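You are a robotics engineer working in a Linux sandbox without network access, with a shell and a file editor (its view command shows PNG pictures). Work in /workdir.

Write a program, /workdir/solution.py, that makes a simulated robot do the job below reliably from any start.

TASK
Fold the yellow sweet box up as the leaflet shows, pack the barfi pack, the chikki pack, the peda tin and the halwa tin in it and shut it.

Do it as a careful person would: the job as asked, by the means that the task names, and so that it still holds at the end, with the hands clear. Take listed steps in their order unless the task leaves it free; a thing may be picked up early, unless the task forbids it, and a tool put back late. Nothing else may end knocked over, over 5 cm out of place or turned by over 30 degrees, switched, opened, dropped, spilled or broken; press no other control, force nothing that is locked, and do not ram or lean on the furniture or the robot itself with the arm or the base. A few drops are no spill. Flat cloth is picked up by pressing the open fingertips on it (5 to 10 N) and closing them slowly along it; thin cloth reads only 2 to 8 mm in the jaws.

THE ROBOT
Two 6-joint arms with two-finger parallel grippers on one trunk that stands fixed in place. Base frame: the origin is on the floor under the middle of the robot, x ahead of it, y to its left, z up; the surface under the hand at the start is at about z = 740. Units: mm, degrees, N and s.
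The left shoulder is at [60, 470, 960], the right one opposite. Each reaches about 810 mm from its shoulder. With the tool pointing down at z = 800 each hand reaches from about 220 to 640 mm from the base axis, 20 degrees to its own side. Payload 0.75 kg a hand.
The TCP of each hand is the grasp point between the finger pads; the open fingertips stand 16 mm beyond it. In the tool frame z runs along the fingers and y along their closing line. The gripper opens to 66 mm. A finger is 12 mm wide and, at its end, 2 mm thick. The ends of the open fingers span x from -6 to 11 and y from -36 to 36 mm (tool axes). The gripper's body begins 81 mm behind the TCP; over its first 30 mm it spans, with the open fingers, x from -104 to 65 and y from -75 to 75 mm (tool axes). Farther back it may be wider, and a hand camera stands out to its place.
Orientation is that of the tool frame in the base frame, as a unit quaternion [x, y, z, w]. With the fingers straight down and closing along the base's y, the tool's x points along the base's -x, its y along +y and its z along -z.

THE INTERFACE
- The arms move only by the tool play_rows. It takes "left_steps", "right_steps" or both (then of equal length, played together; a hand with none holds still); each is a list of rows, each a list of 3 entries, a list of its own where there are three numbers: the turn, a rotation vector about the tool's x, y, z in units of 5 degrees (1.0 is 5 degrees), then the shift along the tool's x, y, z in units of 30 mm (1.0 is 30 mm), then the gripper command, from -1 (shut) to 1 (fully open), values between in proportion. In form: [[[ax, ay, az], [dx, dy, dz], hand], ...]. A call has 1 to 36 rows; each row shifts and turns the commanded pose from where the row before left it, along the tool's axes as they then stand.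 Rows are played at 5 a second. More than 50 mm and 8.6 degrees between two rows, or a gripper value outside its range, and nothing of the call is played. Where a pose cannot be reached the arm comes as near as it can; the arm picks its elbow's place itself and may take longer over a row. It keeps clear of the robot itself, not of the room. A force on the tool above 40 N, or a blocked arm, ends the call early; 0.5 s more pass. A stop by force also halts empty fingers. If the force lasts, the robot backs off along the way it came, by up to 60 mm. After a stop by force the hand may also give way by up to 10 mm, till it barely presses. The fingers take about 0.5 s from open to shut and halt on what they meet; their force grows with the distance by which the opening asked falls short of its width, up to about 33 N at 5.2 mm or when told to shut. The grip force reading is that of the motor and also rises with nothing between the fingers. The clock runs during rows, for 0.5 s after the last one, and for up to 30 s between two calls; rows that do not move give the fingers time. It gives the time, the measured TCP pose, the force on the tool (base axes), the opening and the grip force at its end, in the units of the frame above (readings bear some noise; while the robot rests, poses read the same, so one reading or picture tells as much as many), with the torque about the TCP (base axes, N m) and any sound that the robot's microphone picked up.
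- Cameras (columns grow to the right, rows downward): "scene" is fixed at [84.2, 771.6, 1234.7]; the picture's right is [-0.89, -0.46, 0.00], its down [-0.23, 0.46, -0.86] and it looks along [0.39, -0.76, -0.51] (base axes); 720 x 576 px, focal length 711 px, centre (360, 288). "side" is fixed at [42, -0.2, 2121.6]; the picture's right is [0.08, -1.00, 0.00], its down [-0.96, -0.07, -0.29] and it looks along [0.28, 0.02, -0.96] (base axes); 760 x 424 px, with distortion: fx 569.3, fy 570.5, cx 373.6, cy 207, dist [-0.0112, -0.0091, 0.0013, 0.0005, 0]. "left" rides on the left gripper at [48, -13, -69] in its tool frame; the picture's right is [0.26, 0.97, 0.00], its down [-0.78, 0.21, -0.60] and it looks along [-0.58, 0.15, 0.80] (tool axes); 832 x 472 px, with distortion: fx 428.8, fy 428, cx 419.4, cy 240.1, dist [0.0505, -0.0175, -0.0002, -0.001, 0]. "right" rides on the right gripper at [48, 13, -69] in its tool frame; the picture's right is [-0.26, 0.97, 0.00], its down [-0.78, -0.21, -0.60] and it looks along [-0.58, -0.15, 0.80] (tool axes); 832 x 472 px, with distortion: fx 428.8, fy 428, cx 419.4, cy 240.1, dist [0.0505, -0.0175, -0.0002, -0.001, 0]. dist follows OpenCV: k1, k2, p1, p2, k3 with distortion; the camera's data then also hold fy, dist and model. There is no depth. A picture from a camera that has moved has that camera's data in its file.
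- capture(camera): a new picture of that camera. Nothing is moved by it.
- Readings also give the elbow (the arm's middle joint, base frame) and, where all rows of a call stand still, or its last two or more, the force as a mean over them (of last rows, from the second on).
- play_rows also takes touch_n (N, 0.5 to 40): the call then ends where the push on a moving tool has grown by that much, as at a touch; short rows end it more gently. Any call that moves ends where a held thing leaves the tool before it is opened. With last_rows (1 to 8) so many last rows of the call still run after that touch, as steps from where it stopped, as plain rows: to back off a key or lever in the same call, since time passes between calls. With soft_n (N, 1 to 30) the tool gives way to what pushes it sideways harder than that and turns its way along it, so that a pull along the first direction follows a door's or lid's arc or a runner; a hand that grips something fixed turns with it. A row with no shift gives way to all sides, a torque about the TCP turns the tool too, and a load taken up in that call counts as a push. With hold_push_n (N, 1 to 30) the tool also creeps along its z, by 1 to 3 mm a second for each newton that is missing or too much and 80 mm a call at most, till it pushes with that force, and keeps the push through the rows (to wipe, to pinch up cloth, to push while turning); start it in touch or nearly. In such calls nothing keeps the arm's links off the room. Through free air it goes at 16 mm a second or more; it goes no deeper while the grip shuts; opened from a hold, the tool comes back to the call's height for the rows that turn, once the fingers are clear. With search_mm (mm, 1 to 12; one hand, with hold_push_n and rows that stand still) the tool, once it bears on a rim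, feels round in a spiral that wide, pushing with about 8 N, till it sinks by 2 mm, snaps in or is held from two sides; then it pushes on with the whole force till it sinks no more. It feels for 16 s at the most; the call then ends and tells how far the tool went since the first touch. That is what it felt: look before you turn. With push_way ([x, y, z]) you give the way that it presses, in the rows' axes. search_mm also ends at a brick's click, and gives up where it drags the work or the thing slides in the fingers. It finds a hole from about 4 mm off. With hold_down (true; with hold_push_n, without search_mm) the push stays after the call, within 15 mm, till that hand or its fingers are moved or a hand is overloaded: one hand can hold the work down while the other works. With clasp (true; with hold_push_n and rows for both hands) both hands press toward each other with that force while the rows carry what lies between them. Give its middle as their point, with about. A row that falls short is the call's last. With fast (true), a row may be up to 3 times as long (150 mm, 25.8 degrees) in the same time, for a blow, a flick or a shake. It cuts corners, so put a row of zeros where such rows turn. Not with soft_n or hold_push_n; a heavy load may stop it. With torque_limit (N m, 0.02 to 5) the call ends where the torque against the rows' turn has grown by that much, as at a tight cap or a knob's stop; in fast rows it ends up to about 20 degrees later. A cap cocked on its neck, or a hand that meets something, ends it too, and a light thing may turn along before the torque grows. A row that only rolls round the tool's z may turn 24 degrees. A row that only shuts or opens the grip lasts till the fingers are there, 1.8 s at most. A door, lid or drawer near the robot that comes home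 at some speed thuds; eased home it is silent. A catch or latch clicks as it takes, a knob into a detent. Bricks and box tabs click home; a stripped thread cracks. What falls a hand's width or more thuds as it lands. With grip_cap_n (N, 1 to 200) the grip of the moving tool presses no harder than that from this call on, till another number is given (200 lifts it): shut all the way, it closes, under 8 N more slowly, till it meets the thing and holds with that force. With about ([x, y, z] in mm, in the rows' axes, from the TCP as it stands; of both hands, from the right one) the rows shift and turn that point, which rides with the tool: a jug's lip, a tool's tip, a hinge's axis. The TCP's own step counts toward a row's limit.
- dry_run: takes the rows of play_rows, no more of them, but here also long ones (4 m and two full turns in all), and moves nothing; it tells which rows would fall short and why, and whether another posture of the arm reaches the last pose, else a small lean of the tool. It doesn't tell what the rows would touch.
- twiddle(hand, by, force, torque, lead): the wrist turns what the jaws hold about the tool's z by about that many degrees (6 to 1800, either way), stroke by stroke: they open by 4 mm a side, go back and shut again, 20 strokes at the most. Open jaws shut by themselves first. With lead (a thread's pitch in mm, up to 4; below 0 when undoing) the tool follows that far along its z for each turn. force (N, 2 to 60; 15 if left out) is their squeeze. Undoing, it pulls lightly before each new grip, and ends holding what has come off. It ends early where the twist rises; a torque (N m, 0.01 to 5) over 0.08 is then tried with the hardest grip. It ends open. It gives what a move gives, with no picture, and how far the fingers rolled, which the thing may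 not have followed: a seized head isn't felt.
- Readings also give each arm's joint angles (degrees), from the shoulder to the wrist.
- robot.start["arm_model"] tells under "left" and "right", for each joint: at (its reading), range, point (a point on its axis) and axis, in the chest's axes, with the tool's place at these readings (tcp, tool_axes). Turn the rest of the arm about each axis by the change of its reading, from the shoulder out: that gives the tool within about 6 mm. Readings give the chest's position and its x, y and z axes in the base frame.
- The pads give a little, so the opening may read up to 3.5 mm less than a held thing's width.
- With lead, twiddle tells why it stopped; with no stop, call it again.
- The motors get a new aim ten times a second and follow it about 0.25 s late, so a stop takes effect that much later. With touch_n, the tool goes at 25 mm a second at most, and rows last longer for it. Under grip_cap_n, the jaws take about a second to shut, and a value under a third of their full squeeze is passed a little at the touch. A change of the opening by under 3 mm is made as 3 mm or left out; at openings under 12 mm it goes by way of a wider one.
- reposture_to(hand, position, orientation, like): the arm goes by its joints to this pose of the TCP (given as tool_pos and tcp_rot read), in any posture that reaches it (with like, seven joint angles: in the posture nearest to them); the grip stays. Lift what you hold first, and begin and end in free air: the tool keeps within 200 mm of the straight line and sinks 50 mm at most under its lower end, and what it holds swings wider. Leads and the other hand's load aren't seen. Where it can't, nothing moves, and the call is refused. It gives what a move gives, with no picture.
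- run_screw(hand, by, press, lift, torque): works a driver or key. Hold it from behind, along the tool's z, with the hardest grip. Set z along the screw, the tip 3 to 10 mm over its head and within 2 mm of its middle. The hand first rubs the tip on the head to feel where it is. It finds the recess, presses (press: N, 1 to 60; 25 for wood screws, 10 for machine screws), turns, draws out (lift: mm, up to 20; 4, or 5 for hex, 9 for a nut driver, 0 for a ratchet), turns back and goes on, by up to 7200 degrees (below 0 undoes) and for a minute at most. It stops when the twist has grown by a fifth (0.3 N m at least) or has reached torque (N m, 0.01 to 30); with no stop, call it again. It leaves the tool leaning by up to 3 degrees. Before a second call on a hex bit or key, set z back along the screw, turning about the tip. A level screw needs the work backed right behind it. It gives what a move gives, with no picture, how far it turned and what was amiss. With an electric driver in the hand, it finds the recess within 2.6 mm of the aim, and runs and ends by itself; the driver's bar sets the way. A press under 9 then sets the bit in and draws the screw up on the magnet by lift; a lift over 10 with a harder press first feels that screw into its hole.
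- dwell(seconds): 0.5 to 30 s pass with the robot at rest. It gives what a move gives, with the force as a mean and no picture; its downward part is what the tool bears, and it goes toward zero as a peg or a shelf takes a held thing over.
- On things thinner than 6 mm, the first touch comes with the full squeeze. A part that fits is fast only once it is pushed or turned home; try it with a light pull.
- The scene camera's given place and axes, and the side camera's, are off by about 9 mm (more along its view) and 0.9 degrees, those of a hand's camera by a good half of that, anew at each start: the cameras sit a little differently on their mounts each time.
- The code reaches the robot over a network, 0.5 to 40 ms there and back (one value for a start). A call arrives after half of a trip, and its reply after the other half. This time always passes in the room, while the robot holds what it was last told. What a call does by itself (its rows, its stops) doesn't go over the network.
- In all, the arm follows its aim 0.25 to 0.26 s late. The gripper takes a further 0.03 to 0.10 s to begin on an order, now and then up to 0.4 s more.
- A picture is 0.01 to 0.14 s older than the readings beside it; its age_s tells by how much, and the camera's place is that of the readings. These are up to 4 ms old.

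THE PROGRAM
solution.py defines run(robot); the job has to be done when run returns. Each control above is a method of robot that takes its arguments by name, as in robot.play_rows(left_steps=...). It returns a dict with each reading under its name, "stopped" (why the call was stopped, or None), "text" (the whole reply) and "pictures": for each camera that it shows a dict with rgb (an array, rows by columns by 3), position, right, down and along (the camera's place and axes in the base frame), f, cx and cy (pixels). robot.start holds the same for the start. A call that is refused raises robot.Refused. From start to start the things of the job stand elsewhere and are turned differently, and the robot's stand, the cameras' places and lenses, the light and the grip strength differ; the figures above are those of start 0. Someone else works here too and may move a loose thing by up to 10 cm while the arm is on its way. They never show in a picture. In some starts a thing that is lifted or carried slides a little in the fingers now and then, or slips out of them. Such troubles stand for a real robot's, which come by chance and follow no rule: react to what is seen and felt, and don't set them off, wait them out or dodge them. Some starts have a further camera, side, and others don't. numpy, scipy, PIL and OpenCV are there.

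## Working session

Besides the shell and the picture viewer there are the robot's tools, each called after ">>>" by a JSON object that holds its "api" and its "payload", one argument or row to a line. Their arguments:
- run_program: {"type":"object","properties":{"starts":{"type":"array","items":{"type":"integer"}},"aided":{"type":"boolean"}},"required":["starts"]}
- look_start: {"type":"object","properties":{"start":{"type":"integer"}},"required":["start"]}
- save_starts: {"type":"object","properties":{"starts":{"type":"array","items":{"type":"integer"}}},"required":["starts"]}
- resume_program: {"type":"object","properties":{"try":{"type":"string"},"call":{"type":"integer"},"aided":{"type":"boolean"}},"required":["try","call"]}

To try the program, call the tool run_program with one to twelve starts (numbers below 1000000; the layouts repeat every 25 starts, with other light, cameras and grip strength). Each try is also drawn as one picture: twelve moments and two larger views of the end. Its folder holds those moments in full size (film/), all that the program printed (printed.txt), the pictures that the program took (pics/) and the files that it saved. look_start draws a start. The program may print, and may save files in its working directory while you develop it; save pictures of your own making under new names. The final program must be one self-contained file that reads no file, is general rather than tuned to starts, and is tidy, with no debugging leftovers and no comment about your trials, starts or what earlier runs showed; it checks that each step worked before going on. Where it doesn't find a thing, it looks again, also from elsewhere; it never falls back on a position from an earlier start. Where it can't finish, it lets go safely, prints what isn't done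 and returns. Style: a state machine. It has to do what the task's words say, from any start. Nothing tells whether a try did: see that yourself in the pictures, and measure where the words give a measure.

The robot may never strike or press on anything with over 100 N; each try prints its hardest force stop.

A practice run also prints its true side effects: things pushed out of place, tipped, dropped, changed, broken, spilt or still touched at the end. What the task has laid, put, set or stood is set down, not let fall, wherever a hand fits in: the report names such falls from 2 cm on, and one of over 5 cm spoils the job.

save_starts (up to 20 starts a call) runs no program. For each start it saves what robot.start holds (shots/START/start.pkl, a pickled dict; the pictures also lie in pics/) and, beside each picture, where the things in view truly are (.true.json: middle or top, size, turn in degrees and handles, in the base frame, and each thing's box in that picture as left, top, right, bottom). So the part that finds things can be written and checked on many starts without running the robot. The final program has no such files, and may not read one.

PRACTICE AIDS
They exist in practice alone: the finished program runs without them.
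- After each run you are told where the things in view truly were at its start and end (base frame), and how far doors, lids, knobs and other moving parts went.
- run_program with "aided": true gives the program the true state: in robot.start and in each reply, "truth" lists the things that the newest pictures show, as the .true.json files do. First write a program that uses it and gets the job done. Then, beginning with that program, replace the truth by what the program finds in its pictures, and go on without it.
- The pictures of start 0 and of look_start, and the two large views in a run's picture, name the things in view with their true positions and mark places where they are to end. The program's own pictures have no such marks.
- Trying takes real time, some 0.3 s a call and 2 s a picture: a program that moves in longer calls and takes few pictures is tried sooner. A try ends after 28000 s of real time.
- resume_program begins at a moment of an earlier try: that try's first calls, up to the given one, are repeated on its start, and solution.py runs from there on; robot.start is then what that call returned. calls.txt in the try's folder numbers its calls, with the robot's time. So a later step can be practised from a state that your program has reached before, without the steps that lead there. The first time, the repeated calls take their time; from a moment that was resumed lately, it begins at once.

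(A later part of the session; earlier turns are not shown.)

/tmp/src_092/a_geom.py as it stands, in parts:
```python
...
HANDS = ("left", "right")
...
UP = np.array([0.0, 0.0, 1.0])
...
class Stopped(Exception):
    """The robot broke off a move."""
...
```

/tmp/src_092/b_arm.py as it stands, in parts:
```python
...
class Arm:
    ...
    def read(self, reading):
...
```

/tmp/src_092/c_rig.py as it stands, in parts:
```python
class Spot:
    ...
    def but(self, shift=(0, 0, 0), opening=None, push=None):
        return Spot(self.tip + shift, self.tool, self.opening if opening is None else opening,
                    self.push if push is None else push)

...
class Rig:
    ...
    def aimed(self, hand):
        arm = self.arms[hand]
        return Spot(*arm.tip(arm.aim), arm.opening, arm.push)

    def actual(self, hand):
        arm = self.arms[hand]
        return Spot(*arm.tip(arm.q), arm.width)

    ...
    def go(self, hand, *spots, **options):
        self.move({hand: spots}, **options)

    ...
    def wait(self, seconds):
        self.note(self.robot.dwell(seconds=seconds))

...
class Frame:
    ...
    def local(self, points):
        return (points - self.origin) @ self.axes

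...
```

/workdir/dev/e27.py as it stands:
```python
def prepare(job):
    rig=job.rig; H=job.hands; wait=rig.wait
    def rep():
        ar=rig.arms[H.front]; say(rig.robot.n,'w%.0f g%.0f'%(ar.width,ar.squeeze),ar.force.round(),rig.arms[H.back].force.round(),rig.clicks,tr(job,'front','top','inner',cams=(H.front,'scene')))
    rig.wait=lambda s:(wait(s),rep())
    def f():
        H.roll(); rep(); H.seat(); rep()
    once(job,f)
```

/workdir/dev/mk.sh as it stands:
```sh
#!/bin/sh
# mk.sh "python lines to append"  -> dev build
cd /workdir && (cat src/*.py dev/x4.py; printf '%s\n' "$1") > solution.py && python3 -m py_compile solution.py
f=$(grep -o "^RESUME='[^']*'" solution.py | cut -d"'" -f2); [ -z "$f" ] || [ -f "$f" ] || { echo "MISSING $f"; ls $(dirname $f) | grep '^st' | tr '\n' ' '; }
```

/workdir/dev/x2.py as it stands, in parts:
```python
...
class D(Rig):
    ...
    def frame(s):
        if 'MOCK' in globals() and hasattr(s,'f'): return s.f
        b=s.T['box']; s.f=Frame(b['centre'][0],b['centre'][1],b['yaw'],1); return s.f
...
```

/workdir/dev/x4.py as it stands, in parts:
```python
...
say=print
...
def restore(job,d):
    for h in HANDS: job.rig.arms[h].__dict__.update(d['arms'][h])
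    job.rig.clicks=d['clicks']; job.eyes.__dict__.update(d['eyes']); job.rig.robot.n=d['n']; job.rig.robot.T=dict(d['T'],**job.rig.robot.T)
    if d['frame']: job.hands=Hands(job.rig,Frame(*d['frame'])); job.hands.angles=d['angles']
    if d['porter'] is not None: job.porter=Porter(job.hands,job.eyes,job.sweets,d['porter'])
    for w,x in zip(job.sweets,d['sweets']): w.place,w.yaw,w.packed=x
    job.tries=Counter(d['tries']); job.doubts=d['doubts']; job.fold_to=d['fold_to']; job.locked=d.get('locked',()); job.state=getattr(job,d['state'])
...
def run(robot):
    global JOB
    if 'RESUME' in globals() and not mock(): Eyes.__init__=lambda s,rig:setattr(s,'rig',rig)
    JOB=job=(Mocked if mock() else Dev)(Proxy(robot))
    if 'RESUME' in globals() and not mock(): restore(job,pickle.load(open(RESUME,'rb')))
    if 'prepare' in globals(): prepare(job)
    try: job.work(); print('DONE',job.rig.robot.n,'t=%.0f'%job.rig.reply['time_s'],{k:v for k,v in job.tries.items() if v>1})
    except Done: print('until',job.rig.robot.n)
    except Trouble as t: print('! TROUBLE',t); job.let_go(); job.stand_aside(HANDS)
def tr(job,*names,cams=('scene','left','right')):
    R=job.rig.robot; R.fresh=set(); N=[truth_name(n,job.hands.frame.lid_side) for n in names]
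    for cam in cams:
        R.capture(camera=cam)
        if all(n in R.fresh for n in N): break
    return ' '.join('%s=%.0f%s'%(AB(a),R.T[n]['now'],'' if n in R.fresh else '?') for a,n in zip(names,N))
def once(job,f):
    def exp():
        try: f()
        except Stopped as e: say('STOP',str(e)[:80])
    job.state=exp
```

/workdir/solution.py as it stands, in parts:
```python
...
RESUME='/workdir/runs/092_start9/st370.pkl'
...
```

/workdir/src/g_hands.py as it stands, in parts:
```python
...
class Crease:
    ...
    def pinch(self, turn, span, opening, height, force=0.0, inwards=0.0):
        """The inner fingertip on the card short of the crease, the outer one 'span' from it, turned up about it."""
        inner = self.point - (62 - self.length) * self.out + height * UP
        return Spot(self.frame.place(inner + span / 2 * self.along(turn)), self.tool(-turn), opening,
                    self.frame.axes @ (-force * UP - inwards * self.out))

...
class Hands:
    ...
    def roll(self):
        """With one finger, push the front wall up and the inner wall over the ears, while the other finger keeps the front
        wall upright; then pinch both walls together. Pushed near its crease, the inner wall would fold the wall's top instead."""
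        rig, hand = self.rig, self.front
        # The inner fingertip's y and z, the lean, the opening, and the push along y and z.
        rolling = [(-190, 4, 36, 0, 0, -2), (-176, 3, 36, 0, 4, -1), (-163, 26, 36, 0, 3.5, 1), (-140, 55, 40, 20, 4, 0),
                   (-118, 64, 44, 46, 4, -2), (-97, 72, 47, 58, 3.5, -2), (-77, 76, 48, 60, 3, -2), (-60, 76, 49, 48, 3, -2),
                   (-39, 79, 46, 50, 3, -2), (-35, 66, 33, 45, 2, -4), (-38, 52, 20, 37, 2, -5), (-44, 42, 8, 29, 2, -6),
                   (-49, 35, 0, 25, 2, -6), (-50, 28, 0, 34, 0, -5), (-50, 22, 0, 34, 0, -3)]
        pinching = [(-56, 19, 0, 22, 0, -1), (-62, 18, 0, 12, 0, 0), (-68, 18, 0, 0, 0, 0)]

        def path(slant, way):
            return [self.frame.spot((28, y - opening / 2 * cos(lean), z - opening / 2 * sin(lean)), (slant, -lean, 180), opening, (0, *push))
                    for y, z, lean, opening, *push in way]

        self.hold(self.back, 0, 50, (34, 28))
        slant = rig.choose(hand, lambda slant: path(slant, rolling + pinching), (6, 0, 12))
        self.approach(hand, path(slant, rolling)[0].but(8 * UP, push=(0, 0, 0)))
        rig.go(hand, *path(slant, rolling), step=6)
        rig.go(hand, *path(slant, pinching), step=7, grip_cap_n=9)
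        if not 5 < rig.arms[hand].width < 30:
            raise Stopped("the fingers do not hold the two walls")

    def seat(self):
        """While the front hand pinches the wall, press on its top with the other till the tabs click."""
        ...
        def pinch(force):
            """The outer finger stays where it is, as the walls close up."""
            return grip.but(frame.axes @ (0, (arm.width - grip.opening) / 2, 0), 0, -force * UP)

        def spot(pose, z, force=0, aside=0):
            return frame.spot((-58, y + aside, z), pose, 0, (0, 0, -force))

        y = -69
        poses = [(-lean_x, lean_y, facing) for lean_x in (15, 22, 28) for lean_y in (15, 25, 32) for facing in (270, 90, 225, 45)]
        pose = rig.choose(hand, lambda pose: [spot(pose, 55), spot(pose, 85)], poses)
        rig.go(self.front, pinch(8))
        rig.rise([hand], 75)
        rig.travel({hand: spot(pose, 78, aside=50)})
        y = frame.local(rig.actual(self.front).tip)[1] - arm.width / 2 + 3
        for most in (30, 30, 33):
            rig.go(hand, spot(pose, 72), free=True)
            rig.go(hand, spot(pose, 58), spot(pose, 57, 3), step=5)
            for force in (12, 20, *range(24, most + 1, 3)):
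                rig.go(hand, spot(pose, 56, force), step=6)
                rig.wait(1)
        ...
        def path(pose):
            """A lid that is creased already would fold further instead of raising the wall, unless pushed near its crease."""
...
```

>>> {"api": "resume_program", "payload": {
  "try": "092_start9",
  "call": 370,
  "aided": true
}}

```text
start 9: the program ran to its end; ended at 912 s after 23 calls; force stops 0; side effects: sweet box is still touched; sweet box front is still touched; sweet box inner is still touched; picture: runs/101_start9/film.png
truly, at the start (base frame, mm): yellow sweet box middle [457.0, -111.0, 741.0], turned -10.0 degrees; barfi pack middle [644.0, -427.0, 751.0], turned 45.0 degrees; yellow sweet box inside top [457.0, -110.0, 743.0], turned -10.0 degrees; chikki pack middle [443.0, -365.0, 750.0], turned -69.0 degrees; peda tin middle [435.0, 243.0, 751.0], turned 167.0 degrees; halwa tin middle [590.0, 332.0, 751.0], turned -38.0 degrees; yellow sweet box wall top middle [435.0, -236.0, 741.0], turned to -0.0 degrees (shut 90.0, open 0.0); yellow sweet box inner wall middle [430.0, -264.0, 741.0], turned to -0.0 degrees (shut 90.0, open 0.0); yellow sweet box front wall middle [440.0, -207.0, 741.0], turned to -0.0 degrees (shut 90.0, open 0.0); yellow sweet box left lid wing middle [396.0, 95.0, 741.0], turned to 0.0 degrees (shut 90.0, open 0.0); yellow sweet box left front ear middle [335.0, -189.0, 741.0], turned to -0.0 degrees (shut 90.0, open 0.0); yellow sweet box left back ear middle [369.0, 3.0, 741.0], turned to 0.0 degrees (shut 90.0, open 0.0); yellow sweet box right front ear middle [545.0, -226.0, 741.0], turned to -0.0 degrees (shut 90.0, open 0.0); yellow sweet box left side middle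 [352.0, -93.0, 741.0], turned to -0.0 degrees (shut 90.0, open 0.0); yellow sweet box lid middle [490.0, 75.0, 741.0], turned to -0.0 degrees (shut 90.0, open 0.0); yellow sweet box right side middle [563.0, -130.0, 741.0], turned to -0.0 degrees (shut 90.0, open 0.0)
truly, at the end (base frame, mm): yellow sweet box middle [401.0, -18.0, 741.0], turned -3.0 degrees; barfi pack middle [644.0, -427.0, 751.0], turned 45.0 degrees; yellow sweet box inside top [401.0, -17.0, 743.0], turned -3.0 degrees; chikki pack middle [443.0, -365.0, 750.0], turned -69.0 degrees; peda tin middle [469.0, 352.0, 751.0], turned 168.0 degrees; halwa tin middle [590.0, 332.0, 751.0], turned -38.0 degrees; yellow sweet box right front ear middle [449.0, -89.0, 766.0], turned to 89.6 degrees (shut 90.0, open 0.0); yellow sweet box inner wall middle [398.0, -84.0, 769.0], turned to 109.2 degrees (shut 90.0, open 0.0); yellow sweet box front wall middle [397.0, -90.0, 767.0], turned to 90.0 degrees (shut 90.0, open 0.0); yellow sweet box wall top middle [398.0, -87.0, 794.0], turned to 70.9 degrees (shut 90.0, open 0.0); yellow sweet box back wall middle [405.0, 79.0, 741.0], turned to 0.2 degrees (shut 90.0, open 0.0); yellow sweet box left back ear middle [351.0, 54.0, 766.0], turned to 86.5 degrees (shut 90.0, open 0.0); yellow sweet box right back ear middle [456.0, 48.0, 766.0], turned to 89.0 degrees (shut 90.0, open 0.0); yellow sweet box left front ear middle [346.0, -84.0, 766.0], turned to 89.6 degrees (shut 90.0, open 0.0); yellow sweet box right side middle [481.0, -22.0, 767.0], turned to 91.4 degrees (shut 90.0, open 0.0); yellow sweet box left side middle [320.0, -15.0, 767.0], turned to 91.3 degrees (shut 90.0, open 0.0)
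truly, parts that move: yellow sweet box wall top turns from 90 (shut) to 0 (open) degrees: -0 at the start, -0 to 97.1 on the way, 70.9 at the end; yellow sweet box inner wall turns from 90 (shut) to 0 (open) degrees: -0 at the start, -0 to 111.3 on the way, 109.2 at the end; yellow sweet box front wall turns from 90 (shut) to 0 (open) degrees: -0 at the start, -0 to 90 on the way, 90 at the end; yellow sweet box left lid wing turns from 90 (shut) to 0 (open) degrees: 0 at the start, 0 to 0.5 on the way, 0.5 at the end; yellow sweet box left front ear turns from 90 (shut) to 0 (open) degrees: -0 at the start, -0 to 89.6 on the way, 89.6 at the end; yellow sweet box left back ear turns from 90 (shut) to 0 (open) degrees: 0 at the start, 0 to 86.5 on the way, 86.5 at the end; yellow sweet box right front ear turns from 90 (shut) to 0 (open) degrees: -0 at the start, -0 to 89.6 on the way, 89.6 at the end; yellow sweet box left side turns from 90 (shut) to 0 (open) degrees: -0 at the start, -0 to 91.5 on the way, 91.3 at the end
378 [ 26.4 -63.5  19.7] w22 g9 [11. 14.  1.] [-1.  1. 25.] 0 fr=89 to=97 in=63
380 [ 27.  -64.1  21.1] w18 g24 [ 3.  3. -3.] [-2.  2. 27.] 0 fr=89 to=86 in=78
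6 382 [ 26.8 -66.6  20.7] w13 g33 [ 1.  2. -3.] [-2.  1. 26.] 0 fr=89 to=73 in=100
12 384 [ 26.9 -67.2  20.6] w12 g33 [10. 10. -2.] [-2.  0. 26.] 0 fr=90 to=67 in=109
18 386 [ 27.1 -66.   21.1] w16 g33 [11. 12. -2.] [-2.  1. 26.] 0 fr=89 to=60 in=110
6 388 [ 26.4 -68.5  21.3] w10 g33 [-10. -10.   4.] [-0. -2. 24.] 0 fr=90 to=70 in=107
18 390 [ 26.8 -66.5  21.1] w16 g34 [10. 13. -5.] [-0.  0. 25.] 0 fr=89 to=59 in=111
0 392 [ 25.4 -69.6  19.7] w8 g24 [-10. -10.   2.] [ 1. -2. 26.] 0 fr=90 to=71 in=109
DONE 393 t=912 {'bring the box to its place of work': 2, 'prise up the far side': 2, 'fold the far s
```

```bash
cd /workdir && python3 - <<'EOF'
s=open('src/g_hands.py').read()
s=s.replace("""        pinching = [(-56, 19, 0, 22, 0, -1), (-62, 18, 0, 12, 0, 0), (-68, 18, 0, 0, 0, 0)]
""","""        pinching = [(-56, 19, 0, 22, 0, -1), (-62, 18, 0, 12, 0, 0), (-68, 18, 0, 0, 0, 0)]
        rocking = [(-68, 19, lean, 0, 0, 0) for lean in (0, 6, 12, 12, 6, 0, 0)]       # lifts tabs that drag on the base
""")
s=s.replace("""            raise Stopped("the fingers do not hold the two walls")
""","""            raise Stopped("the fingers do not hold the two walls")
        rig.go(hand, *path(slant, rocking), grip_cap_n=200)
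""")
s=s.replace("rolling + pinching), (6, 0, 12))","rolling + rocking), (6, 0, 12))")
s=s.replace("        rig.go(self.front, pinch(8))\n        rig.rise","        rig.go(self.front, pinch(8), grip_cap_n=9)\n        rig.rise")
open('src/g_hands.py','w').write(s)
EOF
sh dev/mk.sh "RESUME='/workdir/runs/092_start9/st285.pkl'
$(cat dev/e27.py)"
```

```text
(no output)
```

>>> {"api": "resume_program", "payload": {
  "try": "092_start9",
  "call": 285,
  "aided": true
}}

```text
start 9: the program ran to its end; ended at 807 s after 38 calls; force stops 0; side effects: none; picture: runs/102_start9/film.png
truly, at the start (base frame, mm): yellow sweet box middle [457.0, -111.0, 741.0], turned -10.0 degrees; barfi pack middle [644.0, -427.0, 751.0], turned 45.0 degrees; yellow sweet box inside top [457.0, -110.0, 743.0], turned -10.0 degrees; chikki pack middle [443.0, -365.0, 750.0], turned -69.0 degrees; peda tin middle [435.0, 243.0, 751.0], turned 167.0 degrees; halwa tin middle [590.0, 332.0, 751.0], turned -38.0 degrees; yellow sweet box wall top middle [435.0, -236.0, 741.0], turned to -0.0 degrees (shut 90.0, open 0.0); yellow sweet box inner wall middle [430.0, -264.0, 741.0], turned to -0.0 degrees (shut 90.0, open 0.0); yellow sweet box front wall middle [440.0, -207.0, 741.0], turned to -0.0 degrees (shut 90.0, open 0.0); yellow sweet box left lid wing middle [396.0, 95.0, 741.0], turned to 0.0 degrees (shut 90.0, open 0.0); yellow sweet box left front ear middle [335.0, -189.0, 741.0], turned to -0.0 degrees (shut 90.0, open 0.0); yellow sweet box left back ear middle [369.0, 3.0, 741.0], turned to 0.0 degrees (shut 90.0, open 0.0); yellow sweet box right front ear middle [545.0, -226.0, 741.0], turned to -0.0 degrees (shut 90.0, open 0.0); yellow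 sweet box left side middle [352.0, -93.0, 741.0], turned to -0.0 degrees (shut 90.0, open 0.0); yellow sweet box lid middle [490.0, 75.0, 741.0], turned to -0.0 degrees (shut 90.0, open 0.0); yellow sweet box right side middle [563.0, -130.0, 741.0], turned to -0.0 degrees (shut 90.0, open 0.0)
truly, at the end (base frame, mm): yellow sweet box middle [398.0, -26.0, 742.0], turned -3.0 degrees; barfi pack middle [644.0, -427.0, 751.0], turned 45.0 degrees; yellow sweet box inside top [398.0, -24.0, 743.0], turned -3.0 degrees; chikki pack middle [443.0, -365.0, 750.0], turned -69.0 degrees; peda tin middle [469.0, 352.0, 751.0], turned 168.0 degrees; halwa tin middle [590.0, 332.0, 751.0], turned -38.0 degrees; yellow sweet box wall top middle [395.0, -94.0, 792.0], turned to 92.2 degrees (shut 90.0, open 0.0); yellow sweet box left side middle [318.0, -22.0, 767.0], turned to 91.5 degrees (shut 90.0, open 0.0); yellow sweet box front wall middle [395.0, -97.0, 767.0], turned to 89.5 degrees (shut 90.0, open 0.0); yellow sweet box inner wall middle [395.0, -90.0, 767.0], turned to 87.0 degrees (shut 90.0, open 0.0); yellow sweet box right front ear middle [447.0, -96.0, 766.0], turned to 89.6 degrees (shut 90.0, open 0.0); yellow sweet box left back ear middle [349.0, 47.0, 766.0], turned to 86.9 degrees (shut 90.0, open 0.0); yellow sweet box left front ear middle [344.0, -91.0, 766.0], turned to 89.6 degrees (shut 90.0, open 0.0); yellow sweet box right side middle [479.0, -29.0, 767.0], turned to 91.4 degrees (shut 90.0, open 0.0); yellow sweet box back wall middle [403.0, 72.0, 742.0], turned to -0.0 degrees (shut 90.0, open 0.0); yellow sweet box right back ear middle [454.0, 40.0, 766.0], turned to 89.4 degrees (shut 90.0, open 0.0)
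truly, parts that move: yellow sweet box wall top turns from 90 (shut) to 0 (open) degrees: -0 at the start, -0 to 93.9 on the way, 92.2 at the end; yellow sweet box inner wall turns from 90 (shut) to 0 (open) degrees: -0 at the start, -0 to 134.6 on the way, 87 at the end; yellow sweet box front wall turns from 90 (shut) to 0 (open) degrees: -0 at the start, -0 to 90.6 on the way, 89.5 at the end; yellow sweet box left lid wing turns from 90 (shut) to 0 (open) degrees: 0 at the start, 0 to 0.6 on the way, 0.6 at the end; yellow sweet box left front ear turns from 90 (shut) to 0 (open) degrees: -0 at the start, -0 to 90.1 on the way, 89.6 at the end; yellow sweet box left back ear turns from 90 (shut) to 0 (open) degrees: 0 at the start, 0 to 86.9 on the way, 86.9 at the end; yellow sweet box right front ear turns from 90 (shut) to 0 (open) degrees: -0 at the start, -0 to 90.1 on the way, 89.6 at the end; yellow sweet box left side turns from 90 (shut) to 0 (open) degrees: -0 at the start, -0 to 91.9 on the way, 91.5 at the end
294 w8 g27 [-8. -8.  2.] [-2.  1. 25.] 0 fr=91 to=57 in=122
302 w8 g10 [1. 1. 3.] [-0.  1. 17.] 0 fr=90 to=60 in=119
306 w8 g10 [-4. -3.  0.] [  4. -10.  26.] 0 fr=90 to=65 in=115
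310 w9 g11 [ 4.  4. 16.] [ 4. -7. 27.] 0 fr=90 to=70 in=110
314 w9 g8 [-1. -1. 14.] [ 2. -2. 33.] 0 fr=90 to=71 in=109
318 w9 g8 [ 6.  7. 11.] [ 2. -1. 34.] 2 fr=90 to=94 in=87
322 w60 g0 [-1.  0. -5.] [ 4. -9. -4.] 2 fr=90 to=92 in=87
DONE 323 t=807 {'bring the box to its place of work': 2, 'prise up the far side': 2, 'fold the far s
```

```bash
cd /workdir && python3 - <<'EOF'
s=open('dev/x4.py').read()
s=s.replace("restore(job,pickle.load(open(RESUME,'rb')))","restore(job,min((pickle.load(open(f if f[0]=='/' else '/workdir/runs/%s/st%03d.pkl'%(f.split(':')[0],int(f.split(':')[1])),'rb')) for f in RESUME.split()),key=lambda d:sum(np.abs(d['arms'][h]['q']-job.rig.arms[h].q).sum() for h in HANDS)))")
open('dev/x4.py','w').write(s)
s=open('dev/mk.sh').read()
s=s[:s.index('f=$(grep')]
open('dev/mk.sh','w').write(s)
EOF
sh dev/mk.sh "RESUME='083_start0:239 084_start3:280 092_start12:315 092_start17:287 092_start9:370'
$(cat dev/e27.py)"; ls runs/083_start0/st239.pkl runs/084_start3/st280.pkl runs/092_start12/st315.pkl runs/092_start17/st287.pkl
```

```text
runs/083_start0/st239.pkl
runs/084_start3/st280.pkl
runs/092_start12/st315.pkl
runs/092_start17/st287.pkl
```

>>> {"api": "resume_program", "payload": {
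  "try": "084_start3",
  "call": 280,
  "aided": true
}}

```text
start 3: the program ran to its end; ended at 764 s after 32 calls; force stops 2, the hardest at 40 N; side effects: sweet box front is still touched; sweet box inner is still touched; picture: runs/103_start3/film.png
truly, at the start (base frame, mm): yellow sweet box middle [423.0, 17.0, 741.0], turned 31.0 degrees; barfi pack middle [414.0, -290.0, 751.0], turned -146.0 degrees; yellow sweet box inside top [422.0, 18.0, 743.0], turned 31.0 degrees; chikki pack middle [588.0, -298.0, 750.0], turned -83.0 degrees; peda tin middle [430.0, 362.0, 751.0], turned -12.0 degrees; halwa tin middle [621.0, 384.0, 751.0], turned 40.0 degrees; yellow sweet box lid middle [326.0, 180.0, 741.0], turned to -0.0 degrees (shut 90.0, open 0.0); yellow sweet box right lid wing middle [407.0, 232.0, 741.0], turned to 0.0 degrees (shut 90.0, open 0.0); yellow sweet box back wall middle [373.0, 101.0, 741.0], turned to -0.0 degrees (shut 90.0, open 0.0); yellow sweet box right back ear middle [465.0, 155.0, 741.0], turned to 0.0 degrees (shut 90.0, open 0.0); yellow sweet box lid flap middle [281.0, 255.0, 741.0], turned to 0.0 degrees (shut 90.0, open 0.0); yellow sweet box left front ear middle [381.0, -122.0, 741.0], turned to -0.0 degrees (shut 90.0, open 0.0); yellow sweet box left side middle [331.0, -38.0, 741.0], turned to -0.0 degrees (shut 90.0, open 0.0); yellow sweet box left lid wing middle [242.0, 133.0, 741.0], turned to 0.0 degrees (shut 90.0, open 0.0); yellow sweet box left back ear middle [281.0, 45.0, 741.0], turned to 0.0 degrees (shut 90.0, open 0.0); yellow sweet box right side middle [515.0, 72.0, 741.0], turned to -0.0 degrees (shut 90.0, open 0.0)
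truly, at the end (base frame, mm): yellow sweet box middle [390.0, -37.0, 741.0], turned -4.0 degrees; barfi pack middle [423.0, -315.0, 751.0], turned -146.0 degrees; yellow sweet box inside top [390.0, -36.0, 743.0], turned -4.0 degrees; chikki pack middle [588.0, -298.0, 750.0], turned -83.0 degrees; peda tin middle [430.0, 362.0, 751.0], turned -12.0 degrees; halwa tin middle [621.0, 384.0, 751.0], turned 40.0 degrees; yellow sweet box inner wall middle [385.0, -103.0, 769.0], turned to 109.1 degrees (shut 90.0, open 0.0); yellow sweet box front wall middle [385.0, -109.0, 767.0], turned to 89.9 degrees (shut 90.0, open 0.0); yellow sweet box right front ear middle [436.0, -109.0, 766.0], turned to 89.6 degrees (shut 90.0, open 0.0); yellow sweet box wall top middle [385.0, -106.0, 794.0], turned to 70.9 degrees (shut 90.0, open 0.0); yellow sweet box left front ear middle [334.0, -102.0, 766.0], turned to 89.6 degrees (shut 90.0, open 0.0); yellow sweet box left side middle [309.0, -32.0, 767.0], turned to 91.7 degrees (shut 90.0, open 0.0); yellow sweet box right side middle [470.0, -43.0, 767.0], turned to 91.7 degrees (shut 90.0, open 0.0); yellow sweet box right back ear middle [446.0, 27.0, 766.0], turned to 89.4 degrees (shut 90.0, open 0.0); yellow sweet box left back ear middle [342.0, 36.0, 766.0], turned to 86.4 degrees (shut 90.0, open 0.0); yellow sweet box back wall middle [396.0, 60.0, 741.0], turned to -0.0 degrees (shut 90.0, open 0.0)
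truly, parts that move: yellow sweet box lid turns from 90 (shut) to 0 (open) degrees: -0 at the start, -0.4 to 0.2 on the way, -0.1 at the end; yellow sweet box right lid wing turns from 90 (shut) to 0 (open) degrees: 0 at the start, 0 to 0.3 on the way, 0.2 at the end; yellow sweet box back wall turns from 90 (shut) to 0 (open) degrees: -0 at the start, -0.6 to 0.4 on the way, -0 at the end; yellow sweet box right back ear turns from 90 (shut) to 0 (open) degrees: 0 at the start, -75 to 172 on the way, 89.4 at the end; yellow sweet box lid flap turns from 90 (shut) to 0 (open) degrees: 0 at the start, 0 to 0.3 on the way, 0.2 at the end; yellow sweet box left front ear turns from 90 (shut) to 0 (open) degrees: -0 at the start, -69 to 172 on the way, 89.6 at the end; yellow sweet box left side turns from 90 (shut) to 0 (open) degrees: -0 at the start, -0 to 157.9 on the way, 91.7 at the end; yellow sweet box left lid wing turns from 90 (shut) to 0 (open) degrees: 0 at the start, 0 to 0.6 on the way, 0.5 at the end
289 w8 g29 [-8. -7.  3.] [ 1. -1. 24.] 0 fr=91 to=54 in=124
297 w8 g9 [0. 1. 0.] [ 1. -2. 19.] 0 fr=90 to=60 in=119
301 w8 g10 [-1. -1.  0.] [ 1. -2. 26.] 0 fr=90 to=63 in=117
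305 w9 g9 [ 3.  3. 14.] [ 4. -8. 28.] 0 fr=90 to=70 in=110
309 w9 g10 [ 2.  2. 13.] [ 1. -1. 30.] 0 fr=90 to=71 in=109
312 seat >> stopped in row 2 (left hand): the force on the tool passed its limit at 40 N (the readin
STOP stopped in row 2 (left hand): the force on the tool passed its limit at 40 N (th
DONE 312 t=764 {'bring the box to its place of work': 3, 'fold the far side': 2}
```

>>> {"api": "resume_program", "payload": {
  "try": "092_start17",
  "call": 287,
  "aided": true
}}

```text
start 17: the program ran to its end; ended at 827 s after 95 calls; force stops 0; side effects: none; picture: runs/104_start17/film.png
truly, at the start (base frame, mm): yellow sweet box middle [434.0, 8.0, 741.0], turned -151.0 degrees; barfi pack middle [412.0, -322.0, 751.0], turned -109.0 degrees; yellow sweet box inside top [435.0, 7.0, 743.0], turned -151.0 degrees; chikki pack middle [653.0, -400.0, 750.0], turned -80.0 degrees; peda tin middle [543.0, 407.0, 751.0], turned -70.0 degrees; halwa tin middle [585.0, 283.0, 751.0], turned -109.0 degrees; yellow sweet box right back ear middle [388.0, -128.0, 741.0], turned to 0.0 degrees (shut 90.0, open 0.0); yellow sweet box right side middle [340.0, -44.0, 741.0], turned to -0.0 degrees (shut 90.0, open 0.0); yellow sweet box inner wall middle [358.0, 143.0, 741.0], turned to 0.0 degrees (shut 90.0, open 0.0); yellow sweet box wall top middle [372.0, 118.0, 741.0], turned to -0.0 degrees (shut 90.0, open 0.0); yellow sweet box front wall middle [386.0, 93.0, 741.0], turned to -0.0 degrees (shut 90.0, open 0.0); yellow sweet box left front ear middle [480.0, 146.0, 741.0], turned to -0.0 degrees (shut 90.0, open 0.0); yellow sweet box right lid wing middle [444.0, -206.0, 741.0], turned to 0.0 degrees (shut 90.0, open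 0.0); yellow sweet box back wall middle [481.0, -77.0, 741.0], turned to -0.0 degrees (shut 90.0, open 0.0); yellow sweet box right front ear middle [293.0, 41.0, 741.0], turned to -0.0 degrees (shut 90.0, open 0.0); yellow sweet box lid middle [526.0, -157.0, 741.0], turned to 0.0 degrees (shut 90.0, open 0.0)
truly, at the end (base frame, mm): yellow sweet box middle [406.0, 32.0, 742.0], turned 178.0 degrees; barfi pack middle [403.0, -388.0, 751.0], turned -109.0 degrees; yellow sweet box inside top [406.0, 30.0, 743.0], turned 178.0 degrees; chikki pack middle [653.0, -400.0, 750.0], turned -80.0 degrees; peda tin middle [543.0, 407.0, 751.0], turned -70.0 degrees; halwa tin middle [585.0, 283.0, 751.0], turned -109.0 degrees; yellow sweet box inner wall middle [409.0, 111.0, 797.0], turned to 75.2 degrees (shut 90.0, open 0.0); yellow sweet box wall top middle [410.0, 135.0, 785.0], turned to 33.6 degrees (shut 90.0, open 0.0); yellow sweet box right side middle [325.0, 35.0, 767.0], turned to 91.7 degrees (shut 90.0, open 0.0); yellow sweet box left front ear middle [462.0, 99.0, 768.0], turned to 88.3 degrees (shut 90.0, open 0.0); yellow sweet box front wall middle [409.0, 119.0, 762.0], turned to 52.2 degrees (shut 90.0, open 0.0); yellow sweet box right back ear middle [351.0, -36.0, 766.0], turned to 87.5 degrees (shut 90.0, open 0.0); yellow sweet box right front ear middle [357.0, 102.0, 766.0], turned to 89.8 degrees (shut 90.0, open 0.0); yellow sweet box left side middle [489.0, 29.0, 767.0], turned to 87.2 degrees (shut 90.0, open 0.0); yellow sweet box back wall middle [402.0, -66.0, 742.0], turned to -0.0 degrees (shut 90.0, open 0.0); yellow sweet box left back ear middle [458.0, -41.0, 768.0], turned to 86.0 degrees (shut 90.0, open 0.0)
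truly, parts that move: yellow sweet box right back ear turns from 90 (shut) to 0 (open) degrees: 0 at the start, -72.2 to 172 on the way, 87.5 at the end; yellow sweet box right side turns from 90 (shut) to 0 (open) degrees: -0 at the start, -0 to 159 on the way, 91.7 at the end; yellow sweet box inner wall turns from 90 (shut) to 0 (open) degrees: 0 at the start, 0 to 134.1 on the way, 75.2 at the end; yellow sweet box wall top turns from 90 (shut) to 0 (open) degrees: -0 at the start, -0 to 60.8 on the way, 33.6 at the end; yellow sweet box front wall turns from 90 (shut) to 0 (open) degrees: -0 at the start, -0.2 to 90.6 on the way, 52.2 at the end; yellow sweet box left front ear turns from 90 (shut) to 0 (open) degrees: -0 at the start, -29.2 to 170.3 on the way, 88.3 at the end; yellow sweet box right lid wing turns from 90 (shut) to 0 (open) degrees: 0 at the start, 0 to 0.3 on the way, 0.3 at the end; yellow sweet box back wall turns from 90 (shut) to 0 (open) degrees: -0 at the start, -1.1 to 0.9 on the way, -0 at the end
296 w10 g17 [-6.  5.  6.] [ 2.  0. 24.] 0 fr=91 to=52 in=124
304 w9 g8 [-1. -0.  2.] [-3. -2. 15.] 0 fr=90 to=60 in=120
308 w9 g9 [ 4. -4.  3.] [ 5. 15. 24.] 0 fr=90 to=60 in=120
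312 w9 g8 [-1.  0. 14.] [ 7. 16. 29.] 0 fr=90 to=60 in=119
316 w9 g9 [ 3. -6. 13.] [ 1.  5. 30.] 0 fr=90 to=60 in=119
320 w9 g8 [ 0. -4. 12.] [ 5. 12. 34.] 0 fr=90 to=61 in=119
329 w9 g6 [ 1. -1.  1.] [ 2.  8. 16.] 0 fr=90 to=60 in=120
333 w9 g7 [ 7. -9. -1.] [-3. -2. 22.] 0 fr=90 to=60 in=119
337 w9 g7 [-1. -2.  4.] [-2. -1. 25.] 0 fr=90 to=60 in=119
341 w10 g7 [ 0. -2. 10.] [ 1.  5. 31.] 0 fr=90 to=60 in=119
345 w10 g7 [-1. -1. 10.] [ 1.  5. 34.] 0 fr=90 to=61 in=119
354 w9 g11 [-0. -1.  1.] [ 1.  3. 16.] 0 fr=90 to=60 in=120
358 w9 g11 [ 3. -6. -9.] [ 4. 12. 24.] 0 fr=90 to=60 in=120
362 w9 g12 [ 0. -3. -0.] [ 6. 16. 26.] 0 fr=90 to=60 in=119
366 w9 g12 [ 0. -3.  6.] [ 4. 11. 29.] 0 fr=90 to=60 in=119
370 w9 g11 [ 4. -6. 10.] [-1.  1. 30.] 0 fr=90 to=60 in=119
374 w9 g12 [ 7. -9. 13.] [ 1.  5. 35.] 0 fr=90 to=61 in=119
381 w60 g0 [ 0. -1. -5.] [ 5.  9. -3.] 0 fr=52 to=34 in=75
DONE 382 t=827 {'bring the box to its place of work': 4, 'prise up the far side': 2}
```

>>> {"api": "resume_program", "payload": {
  "try": "092_start9",
  "call": 370,
  "aided": true
}}

```text
start 9: the program ran to its end; ended at 926 s after 26 calls; force stops 0; side effects: none; picture: runs/105_start9/film.png
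truly, at the start (base frame, mm): yellow sweet box middle [457.0, -111.0, 741.0], turned -10.0 degrees; barfi pack middle [644.0, -427.0, 751.0], turned 45.0 degrees; yellow sweet box inside top [457.0, -110.0, 743.0], turned -10.0 degrees; chikki pack middle [443.0, -365.0, 750.0], turned -69.0 degrees; peda tin middle [435.0, 243.0, 751.0], turned 167.0 degrees; halwa tin middle [590.0, 332.0, 751.0], turned -38.0 degrees; yellow sweet box wall top middle [435.0, -236.0, 741.0], turned to -0.0 degrees (shut 90.0, open 0.0); yellow sweet box inner wall middle [430.0, -264.0, 741.0], turned to -0.0 degrees (shut 90.0, open 0.0); yellow sweet box front wall middle [440.0, -207.0, 741.0], turned to -0.0 degrees (shut 90.0, open 0.0); yellow sweet box left lid wing middle [396.0, 95.0, 741.0], turned to 0.0 degrees (shut 90.0, open 0.0); yellow sweet box left front ear middle [335.0, -189.0, 741.0], turned to -0.0 degrees (shut 90.0, open 0.0); yellow sweet box left back ear middle [369.0, 3.0, 741.0], turned to 0.0 degrees (shut 90.0, open 0.0); yellow sweet box right front ear middle [545.0, -226.0, 741.0], turned to -0.0 degrees (shut 90.0, open 0.0); yellow sweet box left side middle [352.0, -93.0, 741.0], turned to -0.0 degrees (shut 90.0, open 0.0); yellow sweet box lid middle [490.0, 75.0, 741.0], turned to -0.0 degrees (shut 90.0, open 0.0); yellow sweet box right side middle [563.0, -130.0, 741.0], turned to -0.0 degrees (shut 90.0, open 0.0)
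truly, at the end (base frame, mm): yellow sweet box middle [402.0, -16.0, 742.0], turned -2.0 degrees; barfi pack middle [644.0, -427.0, 751.0], turned 45.0 degrees; yellow sweet box inside top [402.0, -15.0, 743.0], turned -2.0 degrees; chikki pack middle [443.0, -365.0, 750.0], turned -69.0 degrees; peda tin middle [469.0, 352.0, 751.0], turned 168.0 degrees; halwa tin middle [590.0, 332.0, 751.0], turned -38.0 degrees; yellow sweet box wall top middle [400.0, -85.0, 792.0], turned to 92.5 degrees (shut 90.0, open 0.0); yellow sweet box left side middle [321.0, -14.0, 767.0], turned to 91.4 degrees (shut 90.0, open 0.0); yellow sweet box front wall middle [400.0, -88.0, 767.0], turned to 89.5 degrees (shut 90.0, open 0.0); yellow sweet box inner wall middle [400.0, -81.0, 767.0], turned to 86.7 degrees (shut 90.0, open 0.0); yellow sweet box right front ear middle [451.0, -87.0, 766.0], turned to 89.6 degrees (shut 90.0, open 0.0); yellow sweet box left back ear middle [352.0, 55.0, 766.0], turned to 86.4 degrees (shut 90.0, open 0.0); yellow sweet box left front ear middle [348.0, -83.0, 766.0], turned to 89.6 degrees (shut 90.0, open 0.0); yellow sweet box right side middle [483.0, -19.0, 767.0], turned to 91.5 degrees (shut 90.0, open 0.0); yellow sweet box back wall middle [406.0, 81.0, 742.0], turned to -0.0 degrees (shut 90.0, open 0.0); yellow sweet box right back ear middle [457.0, 50.0, 766.0], turned to 89.0 degrees (shut 90.0, open 0.0)
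truly, parts that move: yellow sweet box wall top turns from 90 (shut) to 0 (open) degrees: -0 at the start, -0 to 96.9 on the way, 92.5 at the end; yellow sweet box inner wall turns from 90 (shut) to 0 (open) degrees: -0 at the start, -0 to 109.1 on the way, 86.7 at the end; yellow sweet box front wall turns from 90 (shut) to 0 (open) degrees: -0 at the start, -0 to 90.5 on the way, 89.5 at the end; yellow sweet box left lid wing turns from 90 (shut) to 0 (open) degrees: 0 at the start, 0 to 0.5 on the way, 0.5 at the end; yellow sweet box left front ear turns from 90 (shut) to 0 (open) degrees: -0 at the start, -0 to 90 on the way, 89.6 at the end; yellow sweet box left back ear turns from 90 (shut) to 0 (open) degrees: 0 at the start, 0 to 86.5 on the way, 86.4 at the end; yellow sweet box right front ear turns from 90 (shut) to 0 (open) degrees: -0 at the start, -0 to 90 on the way, 89.6 at the end; yellow sweet box left side turns from 90 (shut) to 0 (open) degrees: -0 at the start, -0 to 91.5 on the way, 91.4 at the end
379 w8 g25 [-10. -10.   4.] [-0.  2. 27.] 0 fr=90 to=71 in=109
387 w8 g25 [4. 6. 3.] [ 4. -6. 18.] 0 fr=90 to=73 in=107
391 w9 g10 [-6. -6.  8.] [ 4. -6. 22.] 2 fr=90 to=94 in=87
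395 w60 g0 [ 2. -0. -5.] [ 4. -9. -3.] 2 fr=90 to=92 in=87
DONE 396 t=926 {'bring the box to its place of work': 2, 'prise up the far side': 2, 'fold the far s
```

```bash
cd /workdir && grep -n "fs=\|ns=" runs/092_start17/trace.txt | cut -c1-140 | head; cat > dev/e45.py <<'EOF'
def prepare(job):
    rig=job.rig; H=job.hands; wait=rig.wait; cnt=[0]
    def rep(t=''):
        ar=rig.arms[H.front]; say(rig.robot.n,t,'w%.1f g%.0f'%(ar.width,ar.squeeze),ar.force.round(),rig.arms[H.back].force.round(),H.frame.local(rig.actual(H.back).tip),rig.clicks,tr(job,'front','top','inner','near side','far side',cams=(H.front,H.back,'scene')))
    def w(s):
        wait(s); rep(); cnt[0]+=1
        if cnt[0]==AT and not rig.clicks:
            g=rig.actual(H.front); b=rig.aimed(H.back)
            rig.go(H.front,g.but(opening=0),g.but(opening=0)); rep('nopush')
            rig.go(H.front,g.but(opening=0),g.but(opening=0),grip_cap_n=3); rep('cap3')
            rig.go(H.front,g.but(opening=13),g.but(opening=13),g.but(opening=13)); rep('13')
            rig.go(H.front,g.but(opening=24),g.but(opening=24),g.but(opening=24)); rep('24')
            for f in (27,30):
                rig.go(H.back,b.but(push=-f*UP)); wait(2); rep(f)
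            raise Done
    rig.wait=w
    def f():
        H.roll(); rep(); H.seat(); rep()
    once(job,f)
EOF
sh dev/mk.sh "RESUME='083_start0:239 084_start3:280 092_start12:315 092_start17:287 092_start9:370'
AT=3
$(cat dev/e45.py)"
```

```text
17:150 look 0.97 [394 26 5] e-1.8,-3.0,0.1 ns=20(21)
18:164 look 0.98 [395 26 5] e-1.5,-3.3,0.1 fs=6(8)
19:178 look 0.98 [393 27 6] e-2.1,-2.4,-0.1 fs=24(25)
20:201 look 0.97 [391 27 7] e-2.8,-2.5,0.2 to=11(2) in=3(15) fs=87(87) ffe=-13(-13) fbe=-14(-13) ns=94(94) nfe=-41(-40) nbe=-40(-40)
34:331 look 0.98 [401 58 -0] e-2.4,-4.6,-0.3 fs=90(90) ffe=90(90)
62:593 look 0.99 [368 -9 0] e-2.6,-3.3,0.1 fs=87(90) ns=91(90)
65:622 look 0.99 [372 -4 0] e-2.4,-4.0,0.3 ba=89(88) li=90(92) fl=90(86) fs=92(90) nbe=86(90)
```

>>> {"api": "resume_program", "payload": {
  "try": "084_start3",
  "call": 280,
  "aided": true
}}

```text
start 3: the program ran to its end; ended at 769 s after 38 calls; force stops 1, the hardest at 40 N; side effects: sweet box roll is still touched; sweet box inner is still touched; picture: runs/106_start3/film.png
truly, at the start (base frame, mm): yellow sweet box middle [423.0, 17.0, 741.0], turned 31.0 degrees; barfi pack middle [414.0, -290.0, 751.0], turned -146.0 degrees; yellow sweet box inside top [422.0, 18.0, 743.0], turned 31.0 degrees; chikki pack middle [588.0, -298.0, 750.0], turned -83.0 degrees; peda tin middle [430.0, 362.0, 751.0], turned -12.0 degrees; halwa tin middle [621.0, 384.0, 751.0], turned 40.0 degrees; yellow sweet box lid middle [326.0, 180.0, 741.0], turned to -0.0 degrees (shut 90.0, open 0.0); yellow sweet box right lid wing middle [407.0, 232.0, 741.0], turned to 0.0 degrees (shut 90.0, open 0.0); yellow sweet box back wall middle [373.0, 101.0, 741.0], turned to -0.0 degrees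 (shut 90.0, open 0.0); yellow sweet box right back ear middle [465.0, 155.0, 741.0], turned to 0.0 degrees (shut 90.0, open 0.0); yellow sweet box lid flap middle [281.0, 255.0, 741.0], turned to 0.0 degrees (shut 90.0, open 0.0); yellow sweet box left front ear middle [381.0, -122.0, 741.0], turned to -0.0 degrees (shut 90.0, open 0.0); yellow sweet box left side middle [331.0, -38.0, 741.0], turned to -0.0 degrees (shut 90.0, open 0.0); yellow sweet box left lid wing middle [242.0, 133.0, 741.0], turned to 0.0 degrees (shut 90.0, open 0.0); yellow sweet box left back ear middle [281.0, 45.0, 741.0], turned to 0.0 degrees (shut 90.0, open 0.0); yellow sweet box right side middle [515.0, 72.0, 741.0], turned to -0.0 degrees (shut 90.0, open 0.0)
truly, at the end (base frame, mm): yellow sweet box middle [389.0, -39.0, 742.0], turned -4.0 degrees; barfi pack middle [423.0, -315.0, 751.0], turned -146.0 degrees; yellow sweet box inside top [389.0, -37.0, 743.0], turned -4.0 degrees; chikki pack middle [588.0, -298.0, 750.0], turned -83.0 degrees; peda tin middle [430.0, 362.0, 751.0], turned -12.0 degrees; halwa tin middle [621.0, 384.0, 751.0], turned 40.0 degrees; yellow sweet box right front ear middle [435.0, -110.0, 766.0], turned to 89.6 degrees (shut 90.0, open 0.0); yellow sweet box front wall middle [384.0, -110.0, 767.0], turned to 89.7 degrees (shut 90.0, open 0.0); yellow sweet box inner wall middle [384.0, -103.0, 770.0], turned to 108.0 degrees (shut 90.0, open 0.0); yellow sweet box wall top middle [384.0, -107.0, 794.0], turned to 70.7 degrees (shut 90.0, open 0.0); yellow sweet box left front ear middle [333.0, -103.0, 766.0], turned to 89.6 degrees (shut 90.0, open 0.0); yellow sweet box left side middle [308.0, -33.0, 767.0], turned to 91.7 degrees (shut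 90.0, open 0.0); yellow sweet box right side middle [469.0, -44.0, 767.0], turned to 91.7 degrees (shut 90.0, open 0.0); yellow sweet box right back ear middle [445.0, 26.0, 766.0], turned to 89.3 degrees (shut 90.0, open 0.0); yellow sweet box left back ear middle [341.0, 35.0, 766.0], turned to 86.4 degrees (shut 90.0, open 0.0); yellow sweet box back wall middle [395.0, 58.0, 742.0], turned to -0.0 degrees (shut 90.0, open 0.0)
truly, parts that move: yellow sweet box lid turns from 90 (shut) to 0 (open) degrees: -0 at the start, -0 to -0 on the way, -0 at the end; yellow sweet box right lid wing turns from 90 (shut) to 0 (open) degrees: 0 at the start, 0 to 0.2 on the way, 0.2 at the end; yellow sweet box back wall turns from 90 (shut) to 0 (open) degrees: -0 at the start, -0.7 to 0.2 on the way, -0 at the end; yellow sweet box right back ear turns from 90 (shut) to 0 (open) degrees: 0 at the start, 0 to 89.4 on the way, 89.3 at the end; yellow sweet box lid flap turns from 90 (shut) to 0 (open) degrees: 0 at the start, 0 to 0.2 on the way, 0.2 at the end; yellow sweet box left front ear turns from 90 (shut) to 0 (open) degrees: -0 at the start, -0 to 90.1 on the way, 89.6 at the end; yellow sweet box left side turns from 90 (shut) to 0 (open) degrees: -0 at the start, -0 to 91.9 on the way, 91.7 at the end; yellow sweet box left lid wing turns from 90 (shut) to 0 (open) degrees: 0 at the start, 0 to 0.5 on the way, 0.5 at the end
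289  w8.1 g33 [-8. -7.  4.] [-0. -0. 26.] [ 1.  50.2  2.9] 0 fr=91 to=56 in=123 ns=92 fs=92
297  w8.5 g10 [4. 4. 2.] [-3.  3. 17.] [-59.5 -69.7  55.2] 0 fr=90 to=60 in=119 ns=92 fs=92
301  w8.5 g10 [-5. -5.  0.] [-0. -2. 27.] [-59.4 -69.8  55.7] 0 fr=90 to=62 in=117 ns=92 fs=92
305  w8.7 g8 [ 1.  1. 13.] [ 3. -7. 30.] [-59.6 -69.4  54.1] 0 fr=90 to=70 in=110 ns=92 fs=92
307 nopush w8.7 g9 [-1. -0.  2.] [ 2. -5. 32.] [-59.6 -69.4  54.1] 0 fr=90 to=70 in=110 ns=92 fs=92
309 cap3 w9.2 g4 [ 0. -0.  4.] [ 3. -6. 31.] [-59.6 -69.4  54.1] 0 fr=90 to=70 in=110 ns=92 fs=92
311 13 w13.1 g0 [-0. -2.  2.] [ 3. -5. 30.] [-59.6 -69.4  54.1] 0 fr=90 to=71 in=108 ns=92 fs=92
313 24 w24.2 g0 [3. 2. 1.] [ 2. -5. 30.] [-59.8 -69.   53.5] 0 fr=90 to=72 in=107 ns=92 fs=92
316 27 w24.2 g0 [1. 1. 2.] [ 1. -0. 32.] [-59.7 -68.6  53.7] 0 fr=90 to=72 in=107 ns=92 fs=92
318 w >> stopped in row 2 (left hand): the force on the tool passed its limit at 40 N (the readings 
STOP stopped in row 2 (left hand): the force on the tool passed its limit at 40 N (th
DONE 318 t=769 {'bring the box to its place of work': 3, 'fold the far side': 2}
```

>>> {"api": "resume_program", "payload": {
  "try": "092_start17",
  "call": 287,
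  "aided": true
}}

```text
start 17: the program ran to its end; ended at 768 s after 40 calls; force stops 0; side effects: sweet box front is still touched; sweet box roll is still touched; sweet box inner is still touched; picture: runs/107_start17/film.png
truly, at the start (base frame, mm): yellow sweet box middle [434.0, 8.0, 741.0], turned -151.0 degrees; barfi pack middle [412.0, -322.0, 751.0], turned -109.0 degrees; yellow sweet box inside top [435.0, 7.0, 743.0], turned -151.0 degrees; chikki pack middle [653.0, -400.0, 750.0], turned -80.0 degrees; peda tin middle [543.0, 407.0, 751.0], turned -70.0 degrees; halwa tin middle [585.0, 283.0, 751.0], turned -109.0 degrees; yellow sweet box right back ear middle [388.0, -128.0, 741.0], turned to 0.0 degrees (shut 90.0, open 0.0); yellow sweet box right side middle [340.0, -44.0, 741.0], turned to -0.0 degrees (shut 90.0, open 0.0); yellow sweet box inner wall middle [358.0, 143.0, 741.0], turned to 0.0 degrees (shut 90.0, open 0.0); yellow sweet box wall top middle [372.0, 118.0, 741.0], turned to -0.0 degrees (shut 90.0, open 0.0); yellow sweet box front wall middle [386.0, 93.0, 741.0], turned to -0.0 degrees (shut 90.0, open 0.0); yellow sweet box left front ear middle [480.0, 146.0, 741.0], turned to -0.0 degrees (shut 90.0, open 0.0); yellow sweet box right lid wing middle [444.0, -206.0, 741.0], turned to 0.0 degrees (shut 90.0, open 0.0); yellow sweet box back wall middle [481.0, -77.0, 741.0], turned to -0.0 degrees (shut 90.0, open 0.0); yellow sweet box right front ear middle [293.0, 41.0, 741.0], turned to -0.0 degrees (shut 90.0, open 0.0); yellow sweet box lid middle [526.0, -157.0, 741.0], turned to 0.0 degrees (shut 90.0, open 0.0)
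truly, at the end (base frame, mm): yellow sweet box middle [402.0, 33.0, 742.0], turned -180.0 degrees; barfi pack middle [403.0, -388.0, 751.0], turned -109.0 degrees; yellow sweet box inside top [402.0, 31.0, 743.0], turned -180.0 degrees; chikki pack middle [653.0, -400.0, 750.0], turned -80.0 degrees; peda tin middle [543.0, 407.0, 751.0], turned -70.0 degrees; halwa tin middle [585.0, 283.0, 751.0], turned -109.0 degrees; yellow sweet box front wall middle [402.0, 104.0, 767.0], turned to 90.5 degrees (shut 90.0, open 0.0); yellow sweet box inner wall middle [402.0, 93.0, 772.0], turned to 114.4 degrees (shut 90.0, open 0.0); yellow sweet box left front ear middle [454.0, 101.0, 767.0], turned to 90.7 degrees (shut 90.0, open 0.0); yellow sweet box wall top middle [402.0, 101.0, 795.0], turned to 51.1 degrees (shut 90.0, open 0.0); yellow sweet box right front ear middle [350.0, 101.0, 766.0], turned to 90.8 degrees (shut 90.0, open 0.0); yellow sweet box right side middle [321.0, 33.0, 767.0], turned to 91.7 degrees (shut 90.0, open 0.0); yellow sweet box left side middle [484.0, 33.0, 767.0], turned to 89.2 degrees (shut 90.0, open 0.0); yellow sweet box left back ear middle [456.0, -37.0, 767.0], turned to 86.4 degrees (shut 90.0, open 0.0); yellow sweet box right back ear middle [350.0, -37.0, 766.0], turned to 87.9 degrees (shut 90.0, open 0.0); yellow sweet box back wall middle [403.0, -64.0, 742.0], turned to -0.0 degrees (shut 90.0, open 0.0)
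truly, parts that move: yellow sweet box right back ear turns from 90 (shut) to 0 (open) degrees: 0 at the start, 0 to 87.9 on the way, 87.9 at the end; yellow sweet box right side turns from 90 (shut) to 0 (open) degrees: -0 at the start, -0 to 91.9 on the way, 91.7 at the end; yellow sweet box inner wall turns from 90 (shut) to 0 (open) degrees: 0 at the start, 0 to 134.6 on the way, 114.4 at the end; yellow sweet box wall top turns from 90 (shut) to 0 (open) degrees: -0 at the start, -0 to 60.4 on the way, 51.1 at the end; yellow sweet box front wall turns from 90 (shut) to 0 (open) degrees: -0 at the start, -0 to 90.6 on the way, 90.5 at the end; yellow sweet box left front ear turns from 90 (shut) to 0 (open) degrees: -0 at the start, -0 to 90.7 on the way, 90.7 at the end; yellow sweet box right lid wing turns from 90 (shut) to 0 (open) degrees: 0 at the start, 0 to 0.3 on the way, 0.3 at the end; yellow sweet box back wall turns from 90 (shut) to 0 (open) degrees: -0 at the start, -0 to 0.3 on the way, -0 at the end
296  w9.7 g14 [-8.  7.  5.] [ 0. -1. 25.] [ 1.8 50.9  4.2] 0 fr=91 to=53 in=124 ns=92 fs=89
304  w8.7 g8 [ 4. -4.  2.] [ 1.  4. 14.] [-65.7 -73.2  53.7] 0 fr=90 to=60 in=120 ns=92 fs=89
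308  w8.7 g7 [ 2. -4.  1.] [-0.  1. 21.] [-65.9 -71.7  53.1] 0 fr=90 to=60 in=120 ns=92 fs=89
312  w8.7 g8 [-0. -3. 12.] [ 5. 14. 29.] [-66.2 -71.8  53. ] 0 fr=90 to=60 in=119 ns=92 fs=89
314 nopush w8.7 g8 [-3.  2.  3.] [ 4. 13. 30.] [-66.3 -71.7  52.5] 0 fr=90 to=60 in=119 ns=92 fs=89
316 cap3 w9.1 g3 [-2.  3.  3.] [ 5. 13. 30.] [-66.3 -71.7  52.5] 0 fr=90 to=60 in=119 ns=92 fs=89
318 13 w13.5 g0 [-3.  2. -0.] [ 4. 13. 29.] [-66.4 -71.2  51.9] 0 fr=90 to=54 in=120 ns=92 fs=89
320 24 w24.7 g0 [-3.  2.  2.] [ 4. 11. 29.] [-66.3 -71.4  53. ] 0 fr=90 to=52 in=114 ns=92 fs=89
323 27 w24.7 g1 [-3.  2.  0.] [ 1.  6. 31.] [-66.4 -71.1  52.9] 0 fr=90 to=51 in=114 ns=92 fs=89
326 30 w24.7 g1 [-2.  1.  0.] [ 4. 11. 36.] [-66.6 -70.6  52.3] 0 fr=90 to=51 in=114 ns=92 fs=89
until 327
```

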